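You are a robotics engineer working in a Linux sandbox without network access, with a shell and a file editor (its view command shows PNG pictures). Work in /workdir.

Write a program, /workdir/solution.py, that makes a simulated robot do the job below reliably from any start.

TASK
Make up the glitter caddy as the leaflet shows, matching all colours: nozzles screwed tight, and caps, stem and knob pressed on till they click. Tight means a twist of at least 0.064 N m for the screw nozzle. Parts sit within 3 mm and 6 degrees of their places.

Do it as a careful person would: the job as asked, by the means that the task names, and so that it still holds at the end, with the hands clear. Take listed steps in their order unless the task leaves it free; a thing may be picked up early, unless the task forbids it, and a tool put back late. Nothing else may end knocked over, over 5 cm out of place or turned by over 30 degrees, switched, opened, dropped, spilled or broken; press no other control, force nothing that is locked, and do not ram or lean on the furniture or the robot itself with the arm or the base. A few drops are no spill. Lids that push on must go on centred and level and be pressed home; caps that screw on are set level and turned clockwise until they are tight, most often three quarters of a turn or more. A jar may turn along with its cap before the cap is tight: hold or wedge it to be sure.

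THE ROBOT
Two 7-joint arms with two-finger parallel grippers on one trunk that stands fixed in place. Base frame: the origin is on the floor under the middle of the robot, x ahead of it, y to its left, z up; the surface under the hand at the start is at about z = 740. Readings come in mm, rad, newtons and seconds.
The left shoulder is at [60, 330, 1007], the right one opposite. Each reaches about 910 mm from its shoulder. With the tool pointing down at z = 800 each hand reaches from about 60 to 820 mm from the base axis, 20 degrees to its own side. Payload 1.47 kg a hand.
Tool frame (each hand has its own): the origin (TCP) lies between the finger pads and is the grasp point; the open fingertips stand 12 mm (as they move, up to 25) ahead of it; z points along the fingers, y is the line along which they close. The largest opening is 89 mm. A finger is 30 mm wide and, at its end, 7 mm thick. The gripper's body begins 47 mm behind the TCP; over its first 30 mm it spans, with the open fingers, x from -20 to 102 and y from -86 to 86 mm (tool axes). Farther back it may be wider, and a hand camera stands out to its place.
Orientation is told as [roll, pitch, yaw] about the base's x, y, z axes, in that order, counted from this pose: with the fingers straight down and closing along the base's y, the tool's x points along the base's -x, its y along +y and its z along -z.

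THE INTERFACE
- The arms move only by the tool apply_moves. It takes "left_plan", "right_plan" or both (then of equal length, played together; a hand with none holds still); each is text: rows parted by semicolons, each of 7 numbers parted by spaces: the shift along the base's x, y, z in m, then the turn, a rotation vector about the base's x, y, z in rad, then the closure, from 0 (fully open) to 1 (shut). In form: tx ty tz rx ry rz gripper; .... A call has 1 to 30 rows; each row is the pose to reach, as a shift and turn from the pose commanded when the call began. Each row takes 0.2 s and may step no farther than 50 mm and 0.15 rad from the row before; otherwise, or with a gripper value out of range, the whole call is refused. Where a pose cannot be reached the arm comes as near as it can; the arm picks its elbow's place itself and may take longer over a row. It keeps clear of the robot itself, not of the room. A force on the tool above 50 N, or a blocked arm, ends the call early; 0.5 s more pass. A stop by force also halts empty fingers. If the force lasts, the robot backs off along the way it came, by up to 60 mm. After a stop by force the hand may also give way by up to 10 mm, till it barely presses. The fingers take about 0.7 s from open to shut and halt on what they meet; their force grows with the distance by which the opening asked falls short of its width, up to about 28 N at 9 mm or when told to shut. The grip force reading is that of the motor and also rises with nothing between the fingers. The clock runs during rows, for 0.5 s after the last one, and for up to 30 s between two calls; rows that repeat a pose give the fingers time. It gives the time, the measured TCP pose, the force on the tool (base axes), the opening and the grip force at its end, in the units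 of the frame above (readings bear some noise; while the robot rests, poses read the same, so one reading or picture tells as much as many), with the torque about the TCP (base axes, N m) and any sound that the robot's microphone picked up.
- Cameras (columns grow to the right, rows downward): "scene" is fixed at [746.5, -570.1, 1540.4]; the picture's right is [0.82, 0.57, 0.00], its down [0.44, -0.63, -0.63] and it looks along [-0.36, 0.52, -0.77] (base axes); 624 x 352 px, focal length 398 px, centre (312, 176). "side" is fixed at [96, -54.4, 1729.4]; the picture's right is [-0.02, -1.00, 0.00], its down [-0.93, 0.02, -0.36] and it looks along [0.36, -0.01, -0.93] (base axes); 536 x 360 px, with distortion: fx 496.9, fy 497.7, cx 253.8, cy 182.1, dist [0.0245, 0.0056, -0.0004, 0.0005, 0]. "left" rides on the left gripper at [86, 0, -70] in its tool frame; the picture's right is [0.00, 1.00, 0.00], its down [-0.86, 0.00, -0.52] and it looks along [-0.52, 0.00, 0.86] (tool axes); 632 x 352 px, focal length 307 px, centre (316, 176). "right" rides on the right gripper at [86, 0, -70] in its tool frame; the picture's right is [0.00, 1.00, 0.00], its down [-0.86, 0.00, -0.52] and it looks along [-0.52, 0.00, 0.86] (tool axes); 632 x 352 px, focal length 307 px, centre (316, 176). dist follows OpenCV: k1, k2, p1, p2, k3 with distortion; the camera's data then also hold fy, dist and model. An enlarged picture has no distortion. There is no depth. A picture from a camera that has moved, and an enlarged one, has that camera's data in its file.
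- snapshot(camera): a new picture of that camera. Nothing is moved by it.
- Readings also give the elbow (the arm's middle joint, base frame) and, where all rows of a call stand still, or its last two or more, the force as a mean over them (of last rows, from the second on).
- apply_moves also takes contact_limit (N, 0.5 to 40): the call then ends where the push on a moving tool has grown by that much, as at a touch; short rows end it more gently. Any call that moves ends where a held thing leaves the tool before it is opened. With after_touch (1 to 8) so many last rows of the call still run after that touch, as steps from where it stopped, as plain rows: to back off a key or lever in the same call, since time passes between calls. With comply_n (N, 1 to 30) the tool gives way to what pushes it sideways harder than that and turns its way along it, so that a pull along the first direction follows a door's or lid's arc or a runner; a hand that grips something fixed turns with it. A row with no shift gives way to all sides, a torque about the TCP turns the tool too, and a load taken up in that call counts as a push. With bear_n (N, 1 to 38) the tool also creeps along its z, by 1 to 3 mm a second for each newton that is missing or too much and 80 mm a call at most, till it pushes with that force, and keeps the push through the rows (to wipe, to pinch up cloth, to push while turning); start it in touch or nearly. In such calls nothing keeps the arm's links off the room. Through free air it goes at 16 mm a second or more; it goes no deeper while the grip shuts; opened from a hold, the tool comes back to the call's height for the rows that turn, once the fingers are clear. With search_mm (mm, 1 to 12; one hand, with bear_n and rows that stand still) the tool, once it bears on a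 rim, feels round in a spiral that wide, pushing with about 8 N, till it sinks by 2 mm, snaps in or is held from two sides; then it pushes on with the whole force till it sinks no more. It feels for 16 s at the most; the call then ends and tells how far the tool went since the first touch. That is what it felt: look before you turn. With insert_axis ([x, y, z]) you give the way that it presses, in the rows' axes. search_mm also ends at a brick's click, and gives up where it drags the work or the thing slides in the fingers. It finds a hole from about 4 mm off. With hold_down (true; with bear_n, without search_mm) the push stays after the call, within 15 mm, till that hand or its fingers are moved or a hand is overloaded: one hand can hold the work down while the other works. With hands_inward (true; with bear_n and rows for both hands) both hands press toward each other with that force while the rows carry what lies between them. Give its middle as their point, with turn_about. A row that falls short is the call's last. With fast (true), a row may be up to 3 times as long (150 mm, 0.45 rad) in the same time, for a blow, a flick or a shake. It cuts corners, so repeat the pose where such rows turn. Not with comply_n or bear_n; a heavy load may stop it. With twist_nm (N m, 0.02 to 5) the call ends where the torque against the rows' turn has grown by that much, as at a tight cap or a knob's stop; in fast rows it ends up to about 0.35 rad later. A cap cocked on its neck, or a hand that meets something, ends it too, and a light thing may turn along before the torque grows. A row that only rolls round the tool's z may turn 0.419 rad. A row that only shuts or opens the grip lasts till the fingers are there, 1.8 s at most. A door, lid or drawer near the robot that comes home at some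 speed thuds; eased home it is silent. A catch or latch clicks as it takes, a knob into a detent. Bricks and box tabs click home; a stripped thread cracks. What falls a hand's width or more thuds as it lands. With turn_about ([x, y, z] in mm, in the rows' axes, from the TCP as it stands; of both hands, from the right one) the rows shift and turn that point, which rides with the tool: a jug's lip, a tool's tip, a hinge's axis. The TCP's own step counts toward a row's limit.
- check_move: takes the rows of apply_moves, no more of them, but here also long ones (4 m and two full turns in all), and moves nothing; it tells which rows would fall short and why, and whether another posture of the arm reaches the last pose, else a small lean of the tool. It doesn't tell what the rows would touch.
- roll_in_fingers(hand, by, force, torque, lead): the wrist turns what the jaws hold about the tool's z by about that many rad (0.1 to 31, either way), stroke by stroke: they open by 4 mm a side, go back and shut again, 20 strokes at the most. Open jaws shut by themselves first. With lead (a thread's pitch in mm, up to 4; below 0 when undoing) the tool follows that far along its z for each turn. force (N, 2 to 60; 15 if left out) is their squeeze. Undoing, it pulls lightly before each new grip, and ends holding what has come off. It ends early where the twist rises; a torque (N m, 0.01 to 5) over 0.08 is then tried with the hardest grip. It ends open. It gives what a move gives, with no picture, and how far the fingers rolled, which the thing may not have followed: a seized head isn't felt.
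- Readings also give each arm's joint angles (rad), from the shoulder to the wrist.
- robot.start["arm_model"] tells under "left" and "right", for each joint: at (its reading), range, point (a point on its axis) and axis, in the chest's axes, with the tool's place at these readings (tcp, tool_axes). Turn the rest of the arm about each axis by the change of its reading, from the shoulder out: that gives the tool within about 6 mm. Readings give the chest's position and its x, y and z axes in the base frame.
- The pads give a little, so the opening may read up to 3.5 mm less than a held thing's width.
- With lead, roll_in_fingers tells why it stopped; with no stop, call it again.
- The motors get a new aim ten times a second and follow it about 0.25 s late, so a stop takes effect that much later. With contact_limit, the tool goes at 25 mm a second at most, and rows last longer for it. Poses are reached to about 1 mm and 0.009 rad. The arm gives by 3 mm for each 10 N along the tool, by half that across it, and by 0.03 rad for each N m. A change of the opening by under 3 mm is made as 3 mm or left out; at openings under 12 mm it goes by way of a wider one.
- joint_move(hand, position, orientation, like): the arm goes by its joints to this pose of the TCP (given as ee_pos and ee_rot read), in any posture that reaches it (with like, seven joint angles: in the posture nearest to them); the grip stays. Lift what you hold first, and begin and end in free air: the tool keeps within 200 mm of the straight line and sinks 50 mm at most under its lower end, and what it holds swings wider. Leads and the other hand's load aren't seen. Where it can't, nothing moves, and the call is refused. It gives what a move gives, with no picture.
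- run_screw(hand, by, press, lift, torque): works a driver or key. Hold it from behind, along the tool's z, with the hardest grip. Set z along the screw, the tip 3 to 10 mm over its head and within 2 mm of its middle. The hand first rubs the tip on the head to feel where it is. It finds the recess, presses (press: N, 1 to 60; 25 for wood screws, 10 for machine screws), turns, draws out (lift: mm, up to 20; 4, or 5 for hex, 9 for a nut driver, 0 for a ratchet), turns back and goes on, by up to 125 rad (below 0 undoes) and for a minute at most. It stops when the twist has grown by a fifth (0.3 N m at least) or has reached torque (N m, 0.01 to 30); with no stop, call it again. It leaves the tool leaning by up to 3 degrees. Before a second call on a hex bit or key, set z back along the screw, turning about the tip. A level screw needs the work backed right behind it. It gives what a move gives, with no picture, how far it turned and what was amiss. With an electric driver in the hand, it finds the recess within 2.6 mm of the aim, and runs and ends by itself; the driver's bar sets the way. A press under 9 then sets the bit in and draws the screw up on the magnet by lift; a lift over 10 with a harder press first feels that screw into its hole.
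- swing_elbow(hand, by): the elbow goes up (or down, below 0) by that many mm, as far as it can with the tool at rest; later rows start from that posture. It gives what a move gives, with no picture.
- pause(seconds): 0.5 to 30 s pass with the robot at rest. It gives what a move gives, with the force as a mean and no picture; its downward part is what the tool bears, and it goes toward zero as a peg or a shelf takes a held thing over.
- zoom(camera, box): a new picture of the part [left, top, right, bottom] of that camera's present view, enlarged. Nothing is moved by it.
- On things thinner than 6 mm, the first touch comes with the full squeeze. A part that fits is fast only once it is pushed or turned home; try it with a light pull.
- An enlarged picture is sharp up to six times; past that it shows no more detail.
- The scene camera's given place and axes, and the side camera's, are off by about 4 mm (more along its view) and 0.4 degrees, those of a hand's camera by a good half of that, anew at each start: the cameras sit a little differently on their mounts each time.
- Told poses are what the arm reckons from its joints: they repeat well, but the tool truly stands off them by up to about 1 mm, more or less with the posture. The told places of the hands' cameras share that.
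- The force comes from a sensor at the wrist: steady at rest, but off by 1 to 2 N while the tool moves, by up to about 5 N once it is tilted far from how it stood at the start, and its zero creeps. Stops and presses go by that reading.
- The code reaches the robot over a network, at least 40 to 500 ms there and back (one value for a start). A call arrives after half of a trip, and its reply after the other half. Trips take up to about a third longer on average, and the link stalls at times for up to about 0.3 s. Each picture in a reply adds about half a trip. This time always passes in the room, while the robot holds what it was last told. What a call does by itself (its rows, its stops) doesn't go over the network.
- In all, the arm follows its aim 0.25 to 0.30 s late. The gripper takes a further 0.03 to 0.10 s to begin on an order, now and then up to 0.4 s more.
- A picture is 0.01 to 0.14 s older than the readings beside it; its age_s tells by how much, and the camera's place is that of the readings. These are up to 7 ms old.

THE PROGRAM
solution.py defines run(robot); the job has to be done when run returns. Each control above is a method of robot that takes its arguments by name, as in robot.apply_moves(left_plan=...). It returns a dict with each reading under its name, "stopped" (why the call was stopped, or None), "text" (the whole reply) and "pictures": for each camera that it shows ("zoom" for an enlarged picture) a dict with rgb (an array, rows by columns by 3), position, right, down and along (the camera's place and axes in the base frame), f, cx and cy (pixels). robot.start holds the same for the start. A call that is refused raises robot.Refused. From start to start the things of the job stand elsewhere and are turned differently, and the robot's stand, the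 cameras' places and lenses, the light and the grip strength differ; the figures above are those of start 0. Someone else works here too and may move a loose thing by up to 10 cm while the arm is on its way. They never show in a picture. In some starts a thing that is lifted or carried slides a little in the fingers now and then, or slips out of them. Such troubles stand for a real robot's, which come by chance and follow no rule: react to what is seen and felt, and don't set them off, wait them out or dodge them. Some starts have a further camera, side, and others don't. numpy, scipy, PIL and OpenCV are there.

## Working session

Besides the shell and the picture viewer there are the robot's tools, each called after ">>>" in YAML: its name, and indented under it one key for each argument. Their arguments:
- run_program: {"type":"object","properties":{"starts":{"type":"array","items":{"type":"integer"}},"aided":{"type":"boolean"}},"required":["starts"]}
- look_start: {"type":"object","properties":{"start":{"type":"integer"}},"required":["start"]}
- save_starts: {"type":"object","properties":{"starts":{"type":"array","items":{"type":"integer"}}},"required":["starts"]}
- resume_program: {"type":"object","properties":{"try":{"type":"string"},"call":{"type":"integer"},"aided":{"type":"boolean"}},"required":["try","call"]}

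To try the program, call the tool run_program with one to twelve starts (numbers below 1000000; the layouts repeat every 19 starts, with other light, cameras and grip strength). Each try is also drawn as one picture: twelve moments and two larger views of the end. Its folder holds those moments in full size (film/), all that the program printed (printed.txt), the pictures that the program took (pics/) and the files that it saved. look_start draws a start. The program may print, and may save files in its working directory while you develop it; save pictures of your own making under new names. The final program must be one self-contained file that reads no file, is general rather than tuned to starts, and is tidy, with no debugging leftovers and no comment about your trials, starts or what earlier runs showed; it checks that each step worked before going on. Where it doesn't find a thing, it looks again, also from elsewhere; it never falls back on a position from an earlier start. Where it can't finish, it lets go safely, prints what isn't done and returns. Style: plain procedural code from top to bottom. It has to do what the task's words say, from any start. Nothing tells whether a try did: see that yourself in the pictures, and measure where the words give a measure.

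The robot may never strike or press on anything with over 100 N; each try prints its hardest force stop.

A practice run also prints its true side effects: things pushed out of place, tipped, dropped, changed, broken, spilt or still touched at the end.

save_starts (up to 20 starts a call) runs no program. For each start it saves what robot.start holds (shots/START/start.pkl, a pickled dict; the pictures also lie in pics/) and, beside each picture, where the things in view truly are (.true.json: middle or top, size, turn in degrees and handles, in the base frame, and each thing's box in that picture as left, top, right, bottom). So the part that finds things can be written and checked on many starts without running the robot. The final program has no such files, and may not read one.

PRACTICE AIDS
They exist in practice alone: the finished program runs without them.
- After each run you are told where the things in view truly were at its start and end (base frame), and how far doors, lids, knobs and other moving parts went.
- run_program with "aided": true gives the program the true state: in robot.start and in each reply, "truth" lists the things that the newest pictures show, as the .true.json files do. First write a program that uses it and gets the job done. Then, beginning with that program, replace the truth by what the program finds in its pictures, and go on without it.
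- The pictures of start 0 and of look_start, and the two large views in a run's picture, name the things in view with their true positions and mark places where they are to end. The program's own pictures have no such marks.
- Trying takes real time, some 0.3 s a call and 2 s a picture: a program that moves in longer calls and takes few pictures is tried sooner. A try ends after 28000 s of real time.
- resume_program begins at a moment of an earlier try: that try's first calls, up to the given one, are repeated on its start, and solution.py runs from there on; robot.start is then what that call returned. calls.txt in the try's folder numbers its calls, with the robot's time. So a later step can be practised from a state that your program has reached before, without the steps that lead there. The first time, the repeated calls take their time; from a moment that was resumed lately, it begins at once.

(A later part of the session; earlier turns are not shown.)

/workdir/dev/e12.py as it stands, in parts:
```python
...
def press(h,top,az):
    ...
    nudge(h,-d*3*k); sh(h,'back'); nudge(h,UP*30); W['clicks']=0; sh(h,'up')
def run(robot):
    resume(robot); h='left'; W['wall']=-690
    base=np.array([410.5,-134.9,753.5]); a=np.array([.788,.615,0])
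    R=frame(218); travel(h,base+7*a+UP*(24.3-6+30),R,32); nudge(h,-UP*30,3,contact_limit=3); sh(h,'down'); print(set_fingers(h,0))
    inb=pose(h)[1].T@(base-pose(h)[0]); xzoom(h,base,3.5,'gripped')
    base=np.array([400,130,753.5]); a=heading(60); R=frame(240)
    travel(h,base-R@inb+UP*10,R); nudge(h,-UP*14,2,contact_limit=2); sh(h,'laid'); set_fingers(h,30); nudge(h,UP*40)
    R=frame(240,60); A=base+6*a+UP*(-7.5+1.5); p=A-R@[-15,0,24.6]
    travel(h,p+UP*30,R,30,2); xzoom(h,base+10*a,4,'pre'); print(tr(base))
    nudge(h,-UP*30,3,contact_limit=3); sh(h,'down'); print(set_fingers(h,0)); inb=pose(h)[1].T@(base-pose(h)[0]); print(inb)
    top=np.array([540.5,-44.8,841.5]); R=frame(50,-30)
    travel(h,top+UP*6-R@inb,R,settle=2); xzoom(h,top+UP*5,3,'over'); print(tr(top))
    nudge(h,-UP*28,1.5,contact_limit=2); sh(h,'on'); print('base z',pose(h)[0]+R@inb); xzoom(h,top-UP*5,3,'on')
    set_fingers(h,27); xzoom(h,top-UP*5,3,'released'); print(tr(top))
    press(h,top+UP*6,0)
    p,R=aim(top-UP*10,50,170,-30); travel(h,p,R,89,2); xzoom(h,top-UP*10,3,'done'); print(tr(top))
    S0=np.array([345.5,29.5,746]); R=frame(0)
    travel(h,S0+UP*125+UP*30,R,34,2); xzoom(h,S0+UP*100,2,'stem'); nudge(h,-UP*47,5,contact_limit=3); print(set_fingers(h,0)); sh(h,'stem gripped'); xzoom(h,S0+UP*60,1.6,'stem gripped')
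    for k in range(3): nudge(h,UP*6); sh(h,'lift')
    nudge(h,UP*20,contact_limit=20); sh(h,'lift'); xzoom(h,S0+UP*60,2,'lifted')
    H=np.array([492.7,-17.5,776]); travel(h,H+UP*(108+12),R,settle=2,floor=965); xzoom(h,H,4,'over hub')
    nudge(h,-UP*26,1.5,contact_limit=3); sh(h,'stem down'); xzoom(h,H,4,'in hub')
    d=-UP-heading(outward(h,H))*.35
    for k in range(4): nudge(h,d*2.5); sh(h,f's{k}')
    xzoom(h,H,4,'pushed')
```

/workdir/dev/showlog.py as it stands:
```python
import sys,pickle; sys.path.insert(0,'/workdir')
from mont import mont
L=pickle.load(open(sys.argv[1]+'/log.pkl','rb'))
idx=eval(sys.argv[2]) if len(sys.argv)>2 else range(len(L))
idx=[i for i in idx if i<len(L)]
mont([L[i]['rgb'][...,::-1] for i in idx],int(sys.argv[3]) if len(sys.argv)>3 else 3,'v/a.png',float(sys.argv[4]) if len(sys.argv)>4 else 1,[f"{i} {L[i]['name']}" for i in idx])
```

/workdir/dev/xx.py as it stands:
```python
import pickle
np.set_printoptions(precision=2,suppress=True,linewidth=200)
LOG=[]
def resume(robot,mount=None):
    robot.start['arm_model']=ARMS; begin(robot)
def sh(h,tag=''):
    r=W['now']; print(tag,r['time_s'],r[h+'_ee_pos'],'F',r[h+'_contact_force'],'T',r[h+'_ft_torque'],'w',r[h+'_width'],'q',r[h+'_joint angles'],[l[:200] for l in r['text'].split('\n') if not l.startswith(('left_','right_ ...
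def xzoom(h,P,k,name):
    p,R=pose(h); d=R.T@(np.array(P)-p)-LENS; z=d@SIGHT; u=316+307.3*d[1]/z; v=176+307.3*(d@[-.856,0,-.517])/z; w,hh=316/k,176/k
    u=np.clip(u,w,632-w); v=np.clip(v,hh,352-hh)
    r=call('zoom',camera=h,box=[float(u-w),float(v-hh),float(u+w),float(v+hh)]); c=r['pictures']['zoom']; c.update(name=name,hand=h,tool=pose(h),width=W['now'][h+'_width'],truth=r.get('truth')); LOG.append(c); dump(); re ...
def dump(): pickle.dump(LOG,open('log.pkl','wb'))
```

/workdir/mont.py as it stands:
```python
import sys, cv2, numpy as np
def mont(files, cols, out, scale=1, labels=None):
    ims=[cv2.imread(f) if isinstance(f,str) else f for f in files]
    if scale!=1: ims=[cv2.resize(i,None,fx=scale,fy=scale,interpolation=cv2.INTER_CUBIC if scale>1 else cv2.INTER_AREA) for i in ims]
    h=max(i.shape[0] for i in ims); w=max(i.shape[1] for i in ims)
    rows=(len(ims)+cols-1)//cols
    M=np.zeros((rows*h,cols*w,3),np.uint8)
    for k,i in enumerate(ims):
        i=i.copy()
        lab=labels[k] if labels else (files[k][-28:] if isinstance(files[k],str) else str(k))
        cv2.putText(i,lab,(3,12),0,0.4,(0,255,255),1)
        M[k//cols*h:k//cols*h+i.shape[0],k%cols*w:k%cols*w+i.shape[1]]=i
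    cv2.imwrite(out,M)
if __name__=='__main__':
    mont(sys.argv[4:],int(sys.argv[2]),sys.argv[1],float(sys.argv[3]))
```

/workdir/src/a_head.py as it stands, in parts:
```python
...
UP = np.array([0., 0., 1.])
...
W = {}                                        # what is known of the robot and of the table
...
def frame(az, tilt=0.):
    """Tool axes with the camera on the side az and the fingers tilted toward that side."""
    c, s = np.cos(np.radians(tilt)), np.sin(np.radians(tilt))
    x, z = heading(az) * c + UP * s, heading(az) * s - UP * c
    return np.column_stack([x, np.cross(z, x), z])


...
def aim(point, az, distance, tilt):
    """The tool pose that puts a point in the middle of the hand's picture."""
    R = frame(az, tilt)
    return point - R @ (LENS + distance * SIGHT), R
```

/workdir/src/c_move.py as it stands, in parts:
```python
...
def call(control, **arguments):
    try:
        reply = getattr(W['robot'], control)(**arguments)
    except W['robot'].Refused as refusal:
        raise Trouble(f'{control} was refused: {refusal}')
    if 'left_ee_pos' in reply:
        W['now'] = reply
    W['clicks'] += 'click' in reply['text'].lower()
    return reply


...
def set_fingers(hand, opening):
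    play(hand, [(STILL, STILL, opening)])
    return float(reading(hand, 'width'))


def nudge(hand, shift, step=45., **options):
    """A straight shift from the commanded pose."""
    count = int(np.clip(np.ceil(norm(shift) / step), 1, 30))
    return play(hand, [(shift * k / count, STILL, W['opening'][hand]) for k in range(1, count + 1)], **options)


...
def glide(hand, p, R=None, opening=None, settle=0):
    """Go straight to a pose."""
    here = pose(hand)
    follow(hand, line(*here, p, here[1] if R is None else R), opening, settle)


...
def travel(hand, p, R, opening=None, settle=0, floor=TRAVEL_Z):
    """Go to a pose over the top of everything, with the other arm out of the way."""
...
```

>>> resume_program:
  try: "018_start0"
  call: 191
  aided: true

```text
start 0: the program ran to its end; ended at 384 s after 72 calls; force stops 0; side effects: glitter stem is still touched; picture: runs/020_start0/film.png
truly, at the start (base frame, mm): cup caddy middle [491.0, -16.0, 762.0], turned -90.0 degrees; glitter bottle middle [594.0, 112.0, 777.0], turned -176.0 degrees; glitter bottle middle [639.0, -142.0, 761.0], turned -38.0 degrees; glitter bottle middle [586.0, -334.0, 777.0], turned -15.0 degrees; glitter bottle middle [596.0, 231.0, 777.0], turned -152.0 degrees; glitter bottle middle [548.0, 245.0, 777.0], turned 23.0 degrees; glitter bottle middle [391.0, -214.0, 777.0], turned 105.0 degrees; screw nozzle middle [442.0, 208.0, 756.0], turned 49.0 degrees; nozzle cap middle [466.0, -259.0, 753.0], turned 42.0 degrees; screw nozzle middle [542.0, -295.0, 756.0], turned 11.0 degrees; nozzle cap middle [481.0, 288.0, 753.0], turned -3.0 degrees; screw nozzle middle [267.0, -128.0, 755.0], turned -151.0 degrees; nozzle cap middle [416.0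, -127.0, 753.0], turned 14.0 degrees; screw nozzle middle [396.0, -402.0, 750.0], turned 120.0 degrees; nozzle cap middle [444.0, -167.0, 753.0], turned -99.0 degrees; screw nozzle middle [357.0, -34.0, 756.0], turned 5.0 degrees
truly, at the end (base frame, mm): cup caddy middle [493.0, -18.0, 762.0], turned -90.0 degrees; glitter bottle middle [541.0, -46.0, 789.0], turned 35.0 degrees; glitter bottle middle [639.0, -142.0, 761.0], turned -38.0 degrees; glitter bottle middle [586.0, -334.0, 777.0], turned -15.0 degrees; glitter bottle middle [596.0, 231.0, 777.0], turned -152.0 degrees; glitter bottle middle [548.0, 245.0, 777.0], turned 23.0 degrees; glitter bottle middle [391.0, -214.0, 777.0], turned 105.0 degrees; screw nozzle middle [541.0, -46.0, 826.0], turned 59.0 degrees; nozzle cap middle [468.0, -259.0, 753.0], turned -12.0 degrees; screw nozzle middle [541.0, -293.0, 756.0], turned 104.0 degrees; nozzle cap middle [482.0, 290.0, 753.0], turned 76.0 degrees; screw nozzle middle [267.0, -128.0, 755.0], turned -151.0 degrees; nozzle cap middle [541.0, -46.0, 835.0], turned 62.0 degrees; screw nozzle middle [396.0, -402.0, 750.0], turned 120.0 degrees; nozzle cap middle [446.0, -169.0, 753.0], turned -39.0 degrees; screw nozzle middle [357.0, -32.0, 756.0], turned 97.0 degrees
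06, -0.278, 0.983, 0.833] []
p10 356.9 [539.9, -44.0, 868.3] F [-0.7, 0.4, 37.7] T [-0.07, -0.02, 0.0] w 0.0 q [0.314, 0.571, 0.431, 1.613, -0.278, 0.976, 0.833] []
p11 357.7 [539.6, -44.0, 868.3] F [-0.8, 1.1, 42.1] T [-0.07, -0.07, 0.0] w 0.0 q [0.314, 0.567, 0.429, 1.618, -0.278, 0.969, 0.834] []
[('glitter bottle', [541.0, -46.0, 789.0], 0), ('screw nozzle', [541.0, -46.0, 826.0], 0), ('nozzle cap', [541.0, -46.0, 834.0], 0)]
more 358.7 [539.5, -44.0, 868.3] F [-0.7, 0.8, 45.6] T [-0.06, -0.09, 0.0] w 0.0 q [0.312, 0.565, 0.431, 1.623, -0.278, 0.962, 0.834] []
back 359.6 [541.0, -43.4, 869.4] F [0.3, 0.1, -0.3] T [-0.03, 0.05, 0.0] w 0.0 q [0.33, 0.602, 0.422, 1.546, -0.267, 1.054, 0.824] []
up 360.4 [540.6, -43.9, 899.9] F [0.1, 0.4, -0.3] T [-0.05, 0.01, 0.0] w 0.0 q [0.33, 0.567, 0.429, 1.51, -0.25, 1.121, 0.812] []
[('glitter bottle', [541.0, -46.0, 790.0], 0), ('screw nozzle', [541.0, -46.0, 826.0], 0), ('nozzle cap', [541.0, -46.0, 835.0], 0)]
16.0
stem gripped 369.9 [345.4, 29.6, 853.8] F [0.0, 0.3, 0.0] T [-0.06, -0.03, 0.01] w 16.0 q [0.258, -0.009, 0.553, 2.405, 0.009, 0.747, 0.805] []
lift 370.9 [345.0, 29.7, 860.3] F [0.0, 0.3, -0.3] T [-0.04, -0.01, 0.0] w 16.0 q [0.258, -0.026, 0.552, 2.4, 0.023, 0.768, 0.796] []
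lift 371.8 [345.5, 29.2, 865.9] F [-0.2, 0.5, -0.5] T [-0.08, -0.02, 0.0] w 16.0 q [0.258, -0.037, 0.552, 2.391, 0.03, 0.785, 0.791] []
lift 372.6 [345.2, 29.4, 871.6] F [-0.1, 0.5, -0.4] T [-0.07, -0.02, 0.0] w 16.0 q [0.258, -0.051, 0.55, 2.386, 0.04, 0.803, 0.782] []
lift 374.0 [345.4, 29.2, 891.7] F [-0.1, 0.2, -0.4] T [-0.03, -0.01, 0.0] w 16.0 q [0.262, -0.093, 0.545, 2.36, 0.065, 0.866, 0.763] []
stem down 380.7 [492.9, -17.7, 878.9] F [-0.1, 0.8, -0.1] T [-0.08, 0.04, 0.0] w 16.0 q [0.237, 0.415, 0.499, 1.813, -0.234, 0.97, 0.827] ["stopped in row 15 (left hand): the force on the tool changed by as much as was asked; the commanded pose now lies on the row's line, as far along as the tool got"]
s0 381.7 [492.3, -16.5, 876.6] F [0.1, 0.5, -0.3] T [-0.07, 0.02, 0.0] w 16.0 q [0.236, 0.415, 0.499, 1.822, -0.234, 0.963, 0.829] []
s1 382.5 [492.0, -16.4, 874.0] F [0.2, -0.3, -0.1] T [-0.15, -0.02, 0.0] w 16.0 q [0.234, 0.415, 0.497, 1.829, -0.234, 0.951, 0.827] []
s2 383.4 [491.6, -16.1, 871.6] F [1.1, -1.3, -0.3] T [-0.24, -0.15, 0.0] w 16.0 q [0.232, 0.414, 0.497, 1.84, -0.234, 0.939, 0.827] []
s3 384.2 [490.5, -15.6, 869.3] F [1.3, -2.4, 0.6] T [-0.32, -0.12, 0.0] w 16.0 q [0.23, 0.412, 0.497, 1.85, -0.234, 0.929, 0.827] []
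```

```bash
cd /workdir; rm v/a.png; cut -c1-250 runs/020_start0/printed.txt | sed 's/ q \[[^]]*\]//' | tail -n +10; python3 dev/showlog.py runs/020_start0 "range(5,14)" 3 0.75; tail -1 runs/020_start0/calls.txt
```

```text
base z [541.01 -45.34 825.79]
[('glitter bottle', [541.0, -46.0, 790.0], 0), ('screw nozzle', [541.0, -46.0, 826.0], 0), ('nozzle cap', [541.0, -46.0, 836.0], 0)]
touch 347.6 [541.3, -45.0, 870.7] F [-0.2, 0.3, 0.8] T [-0.03, 0.0, 0.0] w 0.0 ["stopped in row 9 (left hand): the force on the tool changed by as much as was asked; the commanded pose now lies on 
p0 348.5 [541.2, -44.8, 870.5] F [-0.2, 0.1, 4.1] T [-0.03, -0.02, 0.0] w 0.0 []
p1 349.3 [540.8, -44.9, 870.3] F [0.2, 0.3, 7.8] T [-0.04, -0.04, 0.0] w 0.0 []
p2 350.1 [540.5, -44.8, 870.1] F [-0.1, 0.6, 11.7] T [-0.04, 0.0, 0.0] w 0.0 []
p3 351.0 [540.3, -44.6, 870.0] F [0.0, 0.1, 13.6] T [-0.06, -0.04, 0.0] w 0.0 []
p4 351.8 [540.0, -43.9, 868.8] F [0.3, 0.0, 15.8] T [-0.03, -0.02, 0.0] w 0.0 ['heard: snap']
p5 352.7 [540.3, -44.3, 868.7] F [-0.5, 0.5, 20.1] T [-0.03, 0.0, 0.0] w 0.0 []
p6 353.5 [540.1, -44.0, 868.7] F [0.0, -0.5, 23.3] T [-0.05, -0.03, 0.0] w 0.0 []
p7 354.4 [539.9, -44.0, 868.6] F [0.6, 0.1, 27.5] T [-0.06, -0.06, 0.0] w 0.0 []
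p8 355.2 [539.8, -43.9, 868.6] F [0.2, 0.2, 31.0] T [-0.08, -0.06, 0.0] w 0.0 []
p9 356.0 [539.9, -44.0, 868.3] F [-0.7, 0.6, 35.3] T [-0.06, -0.05, 0.0] w 0.0 []
p10 356.9 [539.9, -44.0, 868.3] F [-0.7, 0.4, 37.7] T [-0.07, -0.02, 0.0] w 0.0 []
p11 357.7 [539.6, -44.0, 868.3] F [-0.8, 1.1, 42.1] T [-0.07, -0.07, 0.0] w 0.0 []
[('glitter bottle', [541.0, -46.0, 789.0], 0), ('screw nozzle', [541.0, -46.0, 826.0], 0), ('nozzle cap', [541.0, -46.0, 834.0], 0)]
more 358.7 [539.5, -44.0, 868.3] F [-0.7, 0.8, 45.6] T [-0.06, -0.09, 0.0] w 0.0 []
back 359.6 [541.0, -43.4, 869.4] F [0.3, 0.1, -0.3] T [-0.03, 0.05, 0.0] w 0.0 []
up 360.4 [540.6, -43.9, 899.9] F [0.1, 0.4, -0.3] T [-0.05, 0.01, 0.0] w 0.0 []
[('glitter bottle', [541.0, -46.0, 790.0], 0), ('screw nozzle', [541.0, -46.0, 826.0], 0), ('nozzle cap', [541.0, -46.0, 835.0], 0)]
16.0
stem gripped 369.9 [345.4, 29.6, 853.8] F [0.0, 0.3, 0.0] T [-0.06, -0.03, 0.01] w 16.0 []
lift 370.9 [345.0, 29.7, 860.3] F [0.0, 0.3, -0.3] T [-0.04, -0.01, 0.0] w 16.0 []
lift 371.8 [345.5, 29.2, 865.9] F [-0.2, 0.5, -0.5] T [-0.08, -0.02, 0.0] w 16.0 []
lift 372.6 [345.2, 29.4, 871.6] F [-0.1, 0.5, -0.4] T [-0.07, -0.02, 0.0] w 16.0 []
lift 374.0 [345.4, 29.2, 891.7] F [-0.1, 0.2, -0.4] T [-0.03, -0.01, 0.0] w 16.0 []
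stem down 380.7 [492.9, -17.7, 878.9] F [-0.1, 0.8, -0.1] T [-0.08, 0.04, 0.0] w 16.0 ["stopped in row 15 (left hand): the force on the tool changed by as much as was asked; the commanded pose now l
s0 381.7 [492.3, -16.5, 876.6] F [0.1, 0.5, -0.3] T [-0.07, 0.02, 0.0] w 16.0 []
s1 382.5 [492.0, -16.4, 874.0] F [0.2, -0.3, -0.1] T [-0.15, -0.02, 0.0] w 16.0 []
s2 383.4 [491.6, -16.1, 871.6] F [1.1, -1.3, -0.3] T [-0.24, -0.15, 0.0] w 16.0 []
s3 384.2 [490.5, -15.6, 869.3] F [1.3, -2.4, 0.6] T [-0.32, -0.12, 0.0] w 16.0 []
263 384.3 s zoom
```

View /workdir/v/a.png

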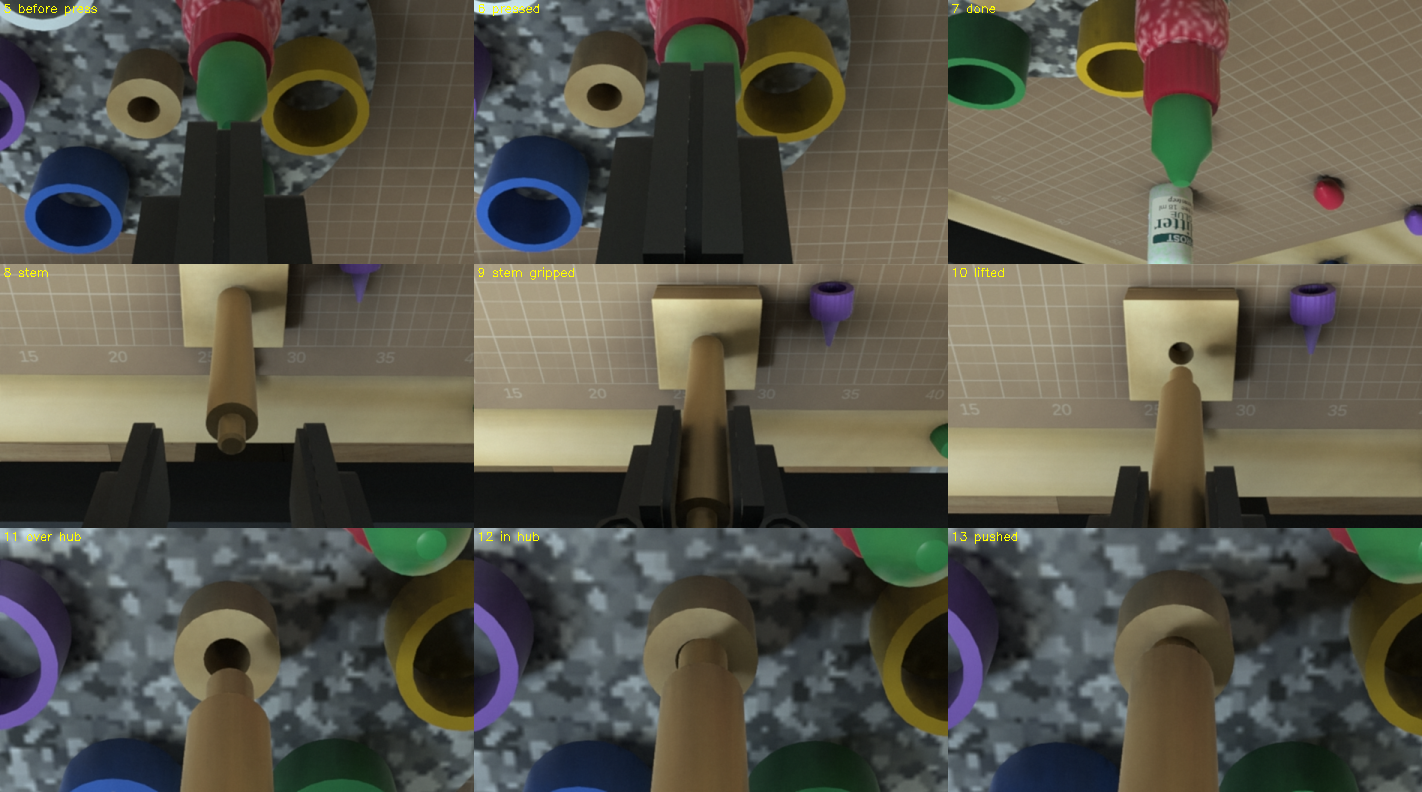

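```bash
cd /workdir; sed -i "s/W\['clicks'\] += 'click' in reply\['text'\].lower()/W['clicks'] += any(sound in str(reply.get('heard')) for sound in ('snap', 'click'))/" src/c_move.py; python3 - <<'E'
s=open('dev/e12.py').read()
s=s[:s.index('def run')]+'''def run(robot):
    resume(robot); h='left'; W['wall']=-690; W['opening'][h]=0; W['parked']['right']=True
    H=np.array([492.7,-17.5,776])
    glide(h,H+UP*95,frame(0)); sh(h,'centred'); nudge(h,-UP*12,1,contact_limit=3); sh(h,'down'); xzoom(h,H,4,'down')
    set_fingers(h,26); sh(h,'open'); xzoom(h,H+UP*60,1.5,'released')
    press(h,H+UP*111,0)
    K=np.array([318.3,187.3,746]); R=frame(0)
    travel(h,K+UP*60,R,46,2,floor=910); xzoom(h,K+UP*10,3,'knob'); nudge(h,-UP*(60-24-3),5,contact_limit=3); print(set_fingers(h,0)); sh(h,'knob gripped')
    travel(h,H+UP*(110+27+8),R,settle=2,floor=910); xzoom(h,H+UP*110,3,'over peg')
    nudge(h,-UP*22,1,contact_limit=3); sh(h,'knob down'); xzoom(h,H+UP*110,3,'knob down')
    set_fingers(h,42); xzoom(h,H+UP*110,3,'released')
    press(h,H+UP*124,0)
    p,R=aim(H+UP*105,50,190,-40); travel(h,p,R,89,2,floor=930); xzoom(h,H+UP*105,3,'done')
'''
open('dev/e13.py','w').write(s)
E
cat src/a_head.py src/b_arm.py src/c_move.py dev/arms.py dev/xx.py dev/e13.py > solution.py
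```

```text
(no output)
```

>>> resume_program:
  try: "020_start0"
  call: 262
  aided: true

```text
start 0: the program ran to its end; ended at 435 s after 48 calls; force stops 0; side effects: none; picture: runs/021_start0/film.png
truly, at the start (base frame, mm): cup caddy middle [491.0, -16.0, 762.0], turned -90.0 degrees; glitter bottle middle [594.0, 112.0, 777.0], turned -176.0 degrees; glitter bottle middle [639.0, -142.0, 761.0], turned -38.0 degrees; glitter bottle middle [586.0, -334.0, 777.0], turned -15.0 degrees; glitter bottle middle [596.0, 231.0, 777.0], turned -152.0 degrees; glitter bottle middle [548.0, 245.0, 777.0], turned 23.0 degrees; glitter bottle middle [391.0, -214.0, 777.0], turned 105.0 degrees; screw nozzle middle [442.0, 208.0, 756.0], turned 49.0 degrees; nozzle cap middle [466.0, -259.0, 753.0], turned 42.0 degrees; screw nozzle middle [542.0, -295.0, 756.0], turned 11.0 degrees; nozzle cap middle [481.0, 288.0, 753.0], turned -3.0 degrees; screw nozzle middle [267.0, -128.0, 755.0], turned -151.0 degrees; nozzle cap middle [416.0, -127.0, 753.0], turned 14.0 degrees; screw nozzle middle [396.0, -402.0, 750.0], turned 120.0 degrees; nozzle cap middle [444.0, -167.0, 753.0], turned -99.0 degrees; screw nozzle middle [357.0, -34.0, 756.0], turned 5.0 degrees
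truly, at the end (base frame, mm): cup caddy middle [493.0, -17.0, 762.0], turned -90.0 degrees; glitter bottle middle [541.0, -46.0, 789.0], turned 35.0 degrees; glitter bottle middle [639.0, -142.0, 761.0], turned -38.0 degrees; glitter bottle middle [586.0, -334.0, 777.0], turned -15.0 degrees; glitter bottle middle [596.0, 231.0, 777.0], turned -152.0 degrees; glitter bottle middle [548.0, 245.0, 777.0], turned 23.0 degrees; glitter bottle middle [391.0, -214.0, 777.0], turned 105.0 degrees; screw nozzle middle [541.0, -46.0, 826.0], turned 59.0 degrees; nozzle cap middle [468.0, -259.0, 753.0], turned -12.0 degrees; screw nozzle middle [541.0, -293.0, 756.0], turned 104.0 degrees; nozzle cap middle [482.0, 290.0, 753.0], turned 76.0 degrees; screw nozzle middle [267.0, -128.0, 755.0], turned -151.0 degrees; nozzle cap middle [541.0, -46.0, 835.0], turned 62.0 degrees; screw nozzle middle [396.0, -402.0, 750.0], turned 120.0 degrees; nozzle cap middle [446.0, -169.0, 753.0], turned -39.0 degrees; screw nozzle middle [357.0, -32.0, 756.0], turned 97.0 degrees
q [0.241, 0.379, 0.497, 1.787, -0.211, 1.026, 0.813] []
p1 397.1 [492.1, -17.1, 903.4] F [-0.1, 0.4, 8.4] T [0.01, -0.01, 0.0] w 0.0 q [0.243, 0.375, 0.497, 1.792, -0.213, 1.019, 0.815] []
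p2 398.0 [492.5, -17.5, 903.3] F [0.2, 0.9, 12.3] T [-0.05, 0.04, -0.01] w 0.0 q [0.241, 0.375, 0.497, 1.794, -0.211, 1.014, 0.813] []
p3 398.8 [492.5, -17.4, 902.1] F [0.0, 0.3, 14.7] T [-0.02, 0.0, 0.0] w 0.0 q [0.239, 0.374, 0.497, 1.801, -0.209, 1.005, 0.812] ['heard: snap']
[('cup caddy', [493.0, -17.0, 762.0], 0)]
more 399.8 [492.3, -17.3, 902.1] F [0.6, -0.3, 17.0] T [-0.01, -0.03, 0.0] w 0.0 q [0.239, 0.37, 0.497, 1.806, -0.209, 1.0, 0.812] []
back 400.7 [493.2, -16.8, 903.1] F [-0.1, 0.2, -0.2] T [-0.02, -0.01, 0.0] w 0.0 q [0.243, 0.382, 0.494, 1.782, -0.206, 1.031, 0.808] []
up 402.3 [494.0, -16.9, 932.2] F [-0.2, 0.6, -0.1] T [-0.08, -0.02, 0.01] w 0.0 q [0.241, 0.353, 0.501, 1.735, -0.185, 1.103, 0.794] []
29.6
knob gripped 409.3 [317.8, 186.6, 774.7] F [-0.1, 0.4, -0.2] T [-0.06, -0.02, 0.0] w 29.6 q [0.101, -0.152, 0.445, 2.869, 0.162, 0.414, 0.401] []
knob down 417.6 [493.1, -17.4, 898.2] F [-0.2, 0.3, -0.2] T [-0.05, -0.02, 0.01] w 29.6 q [0.227, 0.393, 0.513, 1.785, -0.222, 1.023, 0.826] []
touch 425.5 [493.7, -17.6, 915.1] F [-0.1, 0.6, 0.5] T [-0.07, 0.0, 0.01] w 0.0 q [0.23, 0.374, 0.511, 1.761, -0.206, 1.061, 0.813] ["stopped in row 13 (left hand): the force on the tool changed by as much as was asked; the commanded pose now lies on the row's line, as far along as the tool got"]
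p0 426.3 [493.6, -17.3, 915.0] F [-0.3, 0.5, 4.2] T [-0.08, 0.0, 0.0] w 0.0 q [0.229, 0.37, 0.511, 1.768, -0.206, 1.056, 0.812] []
p1 427.1 [493.2, -17.3, 914.9] F [0.1, 0.6, 8.1] T [-0.07, -0.03, 0.0] w 0.0 q [0.229, 0.365, 0.511, 1.775, -0.206, 1.047, 0.813] []
p2 428.0 [492.9, -17.2, 914.8] F [0.1, 0.5, 12.0] T [-0.04, -0.03, 0.0] w 0.0 q [0.227, 0.361, 0.511, 1.782, -0.204, 1.04, 0.813] []
p3 428.8 [492.7, -16.9, 914.0] F [0.8, 0.1, 14.8] T [-0.06, 0.05, 0.02] w 0.0 q [0.225, 0.36, 0.511, 1.787, -0.202, 1.033, 0.812] ['heard: snap']
[('cup caddy', [493.0, -17.0, 762.0], 0)]
more 429.8 [492.7, -17.0, 913.9] F [0.0, 0.6, 17.8] T [-0.03, 0.09, 0.03] w 0.0 q [0.225, 0.358, 0.511, 1.789, -0.202, 1.031, 0.813] []
back 430.7 [492.8, -16.9, 914.6] F [-0.1, 0.3, 0.0] T [-0.04, -0.01, 0.0] w 0.0 q [0.23, 0.368, 0.51, 1.768, -0.202, 1.058, 0.812] []
up 431.7 [493.8, -17.5, 945.6] F [-0.2, 0.3, 0.0] T [-0.04, -0.03, -0.01] w 0.0 q [0.23, 0.34, 0.515, 1.714, -0.183, 1.134, 0.798] []
```

```bash
cd /workdir; rm v/a.png; cut -c1-250 runs/021_start0/printed.txt | sed 's/ q \[[^]]*\]//' ; python3 dev/showlog.py runs/021_start0 "range(14)" 3 0.75; tail -1 runs/021_start0/calls.txt
```

```text
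centred 385.3 [491.4, -16.9, 869.6] F [0.5, -1.7, -0.9] T [-0.24, 0.01, 0.01] w 15.6 []
down 387.8 [492.5, -17.5, 862.7] F [-0.3, -0.1, 0.7] T [-0.1, 0.0, 0.0] w 15.6 ["stopped in row 10 (left hand): the force on the tool changed by as much as was asked; the commanded pose now lies on
open 389.0 [492.5, -17.2, 862.5] F [-0.2, 0.4, 0.0] T [-0.05, -0.02, 0.01] w 26.5 []
touch 395.4 [493.6, -17.9, 903.4] F [-0.3, 0.4, 0.4] T [-0.06, -0.04, 0.0] w 0.0 ["stopped in row 12 (left hand): the force on the tool changed by as much as was asked; the commanded pose now lies 
p0 396.3 [493.0, -16.7, 903.5] F [-0.2, 0.4, 4.2] T [-0.03, -0.03, 0.0] w 0.0 []
p1 397.1 [492.1, -17.1, 903.4] F [-0.1, 0.4, 8.4] T [0.01, -0.01, 0.0] w 0.0 []
p2 398.0 [492.5, -17.5, 903.3] F [0.2, 0.9, 12.3] T [-0.05, 0.04, -0.01] w 0.0 []
p3 398.8 [492.5, -17.4, 902.1] F [0.0, 0.3, 14.7] T [-0.02, 0.0, 0.0] w 0.0 ['heard: snap']
[('cup caddy', [493.0, -17.0, 762.0], 0)]
more 399.8 [492.3, -17.3, 902.1] F [0.6, -0.3, 17.0] T [-0.01, -0.03, 0.0] w 0.0 []
back 400.7 [493.2, -16.8, 903.1] F [-0.1, 0.2, -0.2] T [-0.02, -0.01, 0.0] w 0.0 []
up 402.3 [494.0, -16.9, 932.2] F [-0.2, 0.6, -0.1] T [-0.08, -0.02, 0.01] w 0.0 []
29.6
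knob gripped 409.3 [317.8, 186.6, 774.7] F [-0.1, 0.4, -0.2] T [-0.06, -0.02, 0.0] w 29.6 []
knob down 417.6 [493.1, -17.4, 898.2] F [-0.2, 0.3, -0.2] T [-0.05, -0.02, 0.01] w 29.6 []
touch 425.5 [493.7, -17.6, 915.1] F [-0.1, 0.6, 0.5] T [-0.07, 0.0, 0.01] w 0.0 ["stopped in row 13 (left hand): the force on the tool changed by as much as was asked; the commanded pose now lies on
p0 426.3 [493.6, -17.3, 915.0] F [-0.3, 0.5, 4.2] T [-0.08, 0.0, 0.0] w 0.0 []
p1 427.1 [493.2, -17.3, 914.9] F [0.1, 0.6, 8.1] T [-0.07, -0.03, 0.0] w 0.0 []
p2 428.0 [492.9, -17.2, 914.8] F [0.1, 0.5, 12.0] T [-0.04, -0.03, 0.0] w 0.0 []
p3 428.8 [492.7, -16.9, 914.0] F [0.8, 0.1, 14.8] T [-0.06, 0.05, 0.02] w 0.0 ['heard: snap']
[('cup caddy', [493.0, -17.0, 762.0], 0)]
more 429.8 [492.7, -17.0, 913.9] F [0.0, 0.6, 17.8] T [-0.03, 0.09, 0.03] w 0.0 []
back 430.7 [492.8, -16.9, 914.6] F [-0.1, 0.3, 0.0] T [-0.04, -0.01, 0.0] w 0.0 []
up 431.7 [493.8, -17.5, 945.6] F [-0.2, 0.3, 0.0] T [-0.04, -0.03, -0.01] w 0.0 []
310 435.3 s zoom
```

View /workdir/v/a.png

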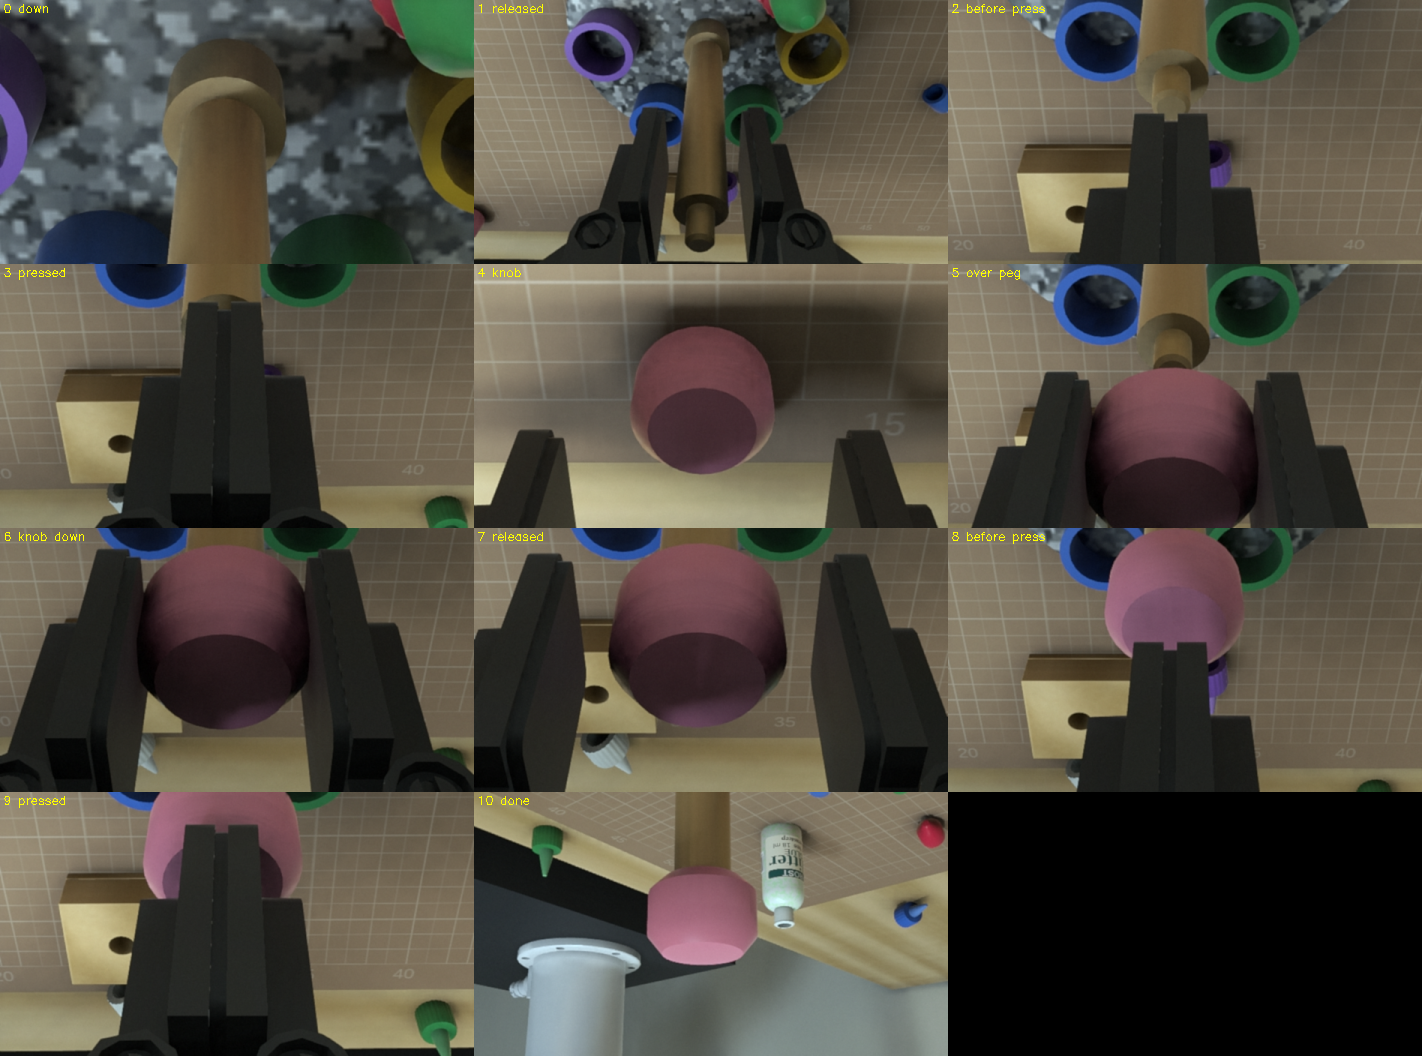

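```bash
cd /workdir && ls && wc -l src/*.py dev/*.py && cat src/a_head.py
```

```text
dev
mont.py
pics
runs
shots
solution.py
src
start0
v
  102 src/a_head.py
  130 src/b_arm.py
  167 src/c_move.py
    1 dev/arms.py
   57 dev/base0.py
   35 dev/cal1.py
   28 dev/cal2.py
   19 dev/e1.py
   16 dev/e10.py
   17 dev/e11.py
   37 dev/e12.py
   25 dev/e13.py
   27 dev/e2.py
   13 dev/e3.py
   28 dev/e4.py
   11 dev/e5.py
   17 dev/e6.py
   19 dev/e7.py
   19 dev/e8.py
   21 dev/e9.py
   65 dev/fit0.py
   20 dev/k.py
   35 dev/kin0.py
   14 dev/ortho.py
    6 dev/showlog.py
   21 dev/x0.py
   12 dev/xx.py
  962 total
"""Make up the glitter caddy: bottles, nozzles, caps, stem and knob, in the leaflet's order.

Lengths are in mm and angles in degrees, unless they are joint angles or rotation vectors.
Every part is a body of revolution: its pose is the middle of its base and its axis.
"""
import cv2
import numpy as np
from scipy.ndimage import gaussian_filter1d
from scipy.optimize import least_squares
from scipy.spatial.transform import Rotation

COLOURS = ('green', 'yellow', 'red', 'white', 'purple', 'blue')    # as the leaflet takes them
CUPS = ('red', 'white', 'purple', 'blue', 'green', 'yellow')       # anticlockwise from above
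HANDS = ('left', 'right')
UP = np.array([0., 0., 1.])
STILL = np.zeros(3)

# Outlines as (height above the base, radius).
SHAPES = {
    'bottle': np.array([(0, 10.6), (2, 12.6), (47, 12.6), (51, 11), (54, 7), (54, 6.1), (63, 6.1)]),
    'nozzle': np.array([(0, 9.75), (12.6, 9.75), (12.6, 5.3), (31, 1.1)]),
    'cap': np.array([(0, 7.55), (11.4, 7.55), (16.4, 4.1), (20.7, 2)]),
    'knob': np.array([(0, 11), (4, 14), (11, 15.1), (18, 14), (22, 10)]),
    'stem': np.array([(0, 4.5), (10, 4.5), (10, 8), (118, 8), (118, 4.5), (128, 4.5)]),
}
TABLE_Z, MAT_Z, FLOOR_Z, HUB_Z, RIM_Z = 740., 746., 758.3, 776., 778.    # the last three: caddy
MAT_HALF = np.array([160., 330.])
DISC_R, RING_R, CUP_R, BORE_R, HUB_R, HOLE_R = 78., 55.1, 17.3, 13.2, 12.2, 4.9
TRAVEL_Z = 895.                               # nothing on the table but the leaflet is as high
LENS = np.array([85.7, 0., -70.])             # a hand's camera and its line of sight, tool frame
SIGHT = np.array([-.517, 0., .856])

W = {}                                        # what is known of the robot and of the table


class Trouble(Exception):
    """A step did not work out."""


# ---------------------------------------------------------------- geometry

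def unit(v):
    v = np.asarray(v, float)
    return v / np.maximum(np.linalg.norm(v, axis=-1, keepdims=True), 1e-12)


def norm(v):
    return float(np.linalg.norm(v))


def turn(w):
    return cv2.Rodrigues(np.asarray(w, float))[0]


def rotvec(R):
    return Rotation.from_matrix(R).as_rotvec()


def wrap(angle):
    return (angle + 180) % 360 - 180


def heading(az):
    return np.array([np.cos(np.radians(az)), np.sin(np.radians(az)), 0.])


def bearing(v):
    return np.degrees(np.arctan2(v[1], v[0]))


def angle_between(a, b):
    return np.degrees(np.arccos(np.clip(unit(a) @ unit(b), -1, 1)))


def swing(a, b):
    """The least rotation that takes direction a to direction b."""
    return turn(unit(np.cross(a, b)) * np.radians(angle_between(a, b)))


def across(axis):
    first = unit(np.cross(axis, [.3, .5, .81]))
    return first, np.cross(axis, first)


def frame(az, tilt=0.):
    """Tool axes with the camera on the side az and the fingers tilted toward that side."""
    c, s = np.cos(np.radians(tilt)), np.sin(np.radians(tilt))
    x, z = heading(az) * c + UP * s, heading(az) * s - UP * c
    return np.column_stack([x, np.cross(z, x), z])


def az_tilt(R):
    az = bearing(R[:, 1]) + 90
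    return az, np.degrees(np.arctan2(R[:, 2] @ heading(az), -R[2, 2]))


def aim(point, az, distance, tilt):
    """The tool pose that puts a point in the middle of the hand's picture."""
    R = frame(az, tilt)
    return point - R @ (LENS + distance * SIGHT), R
```

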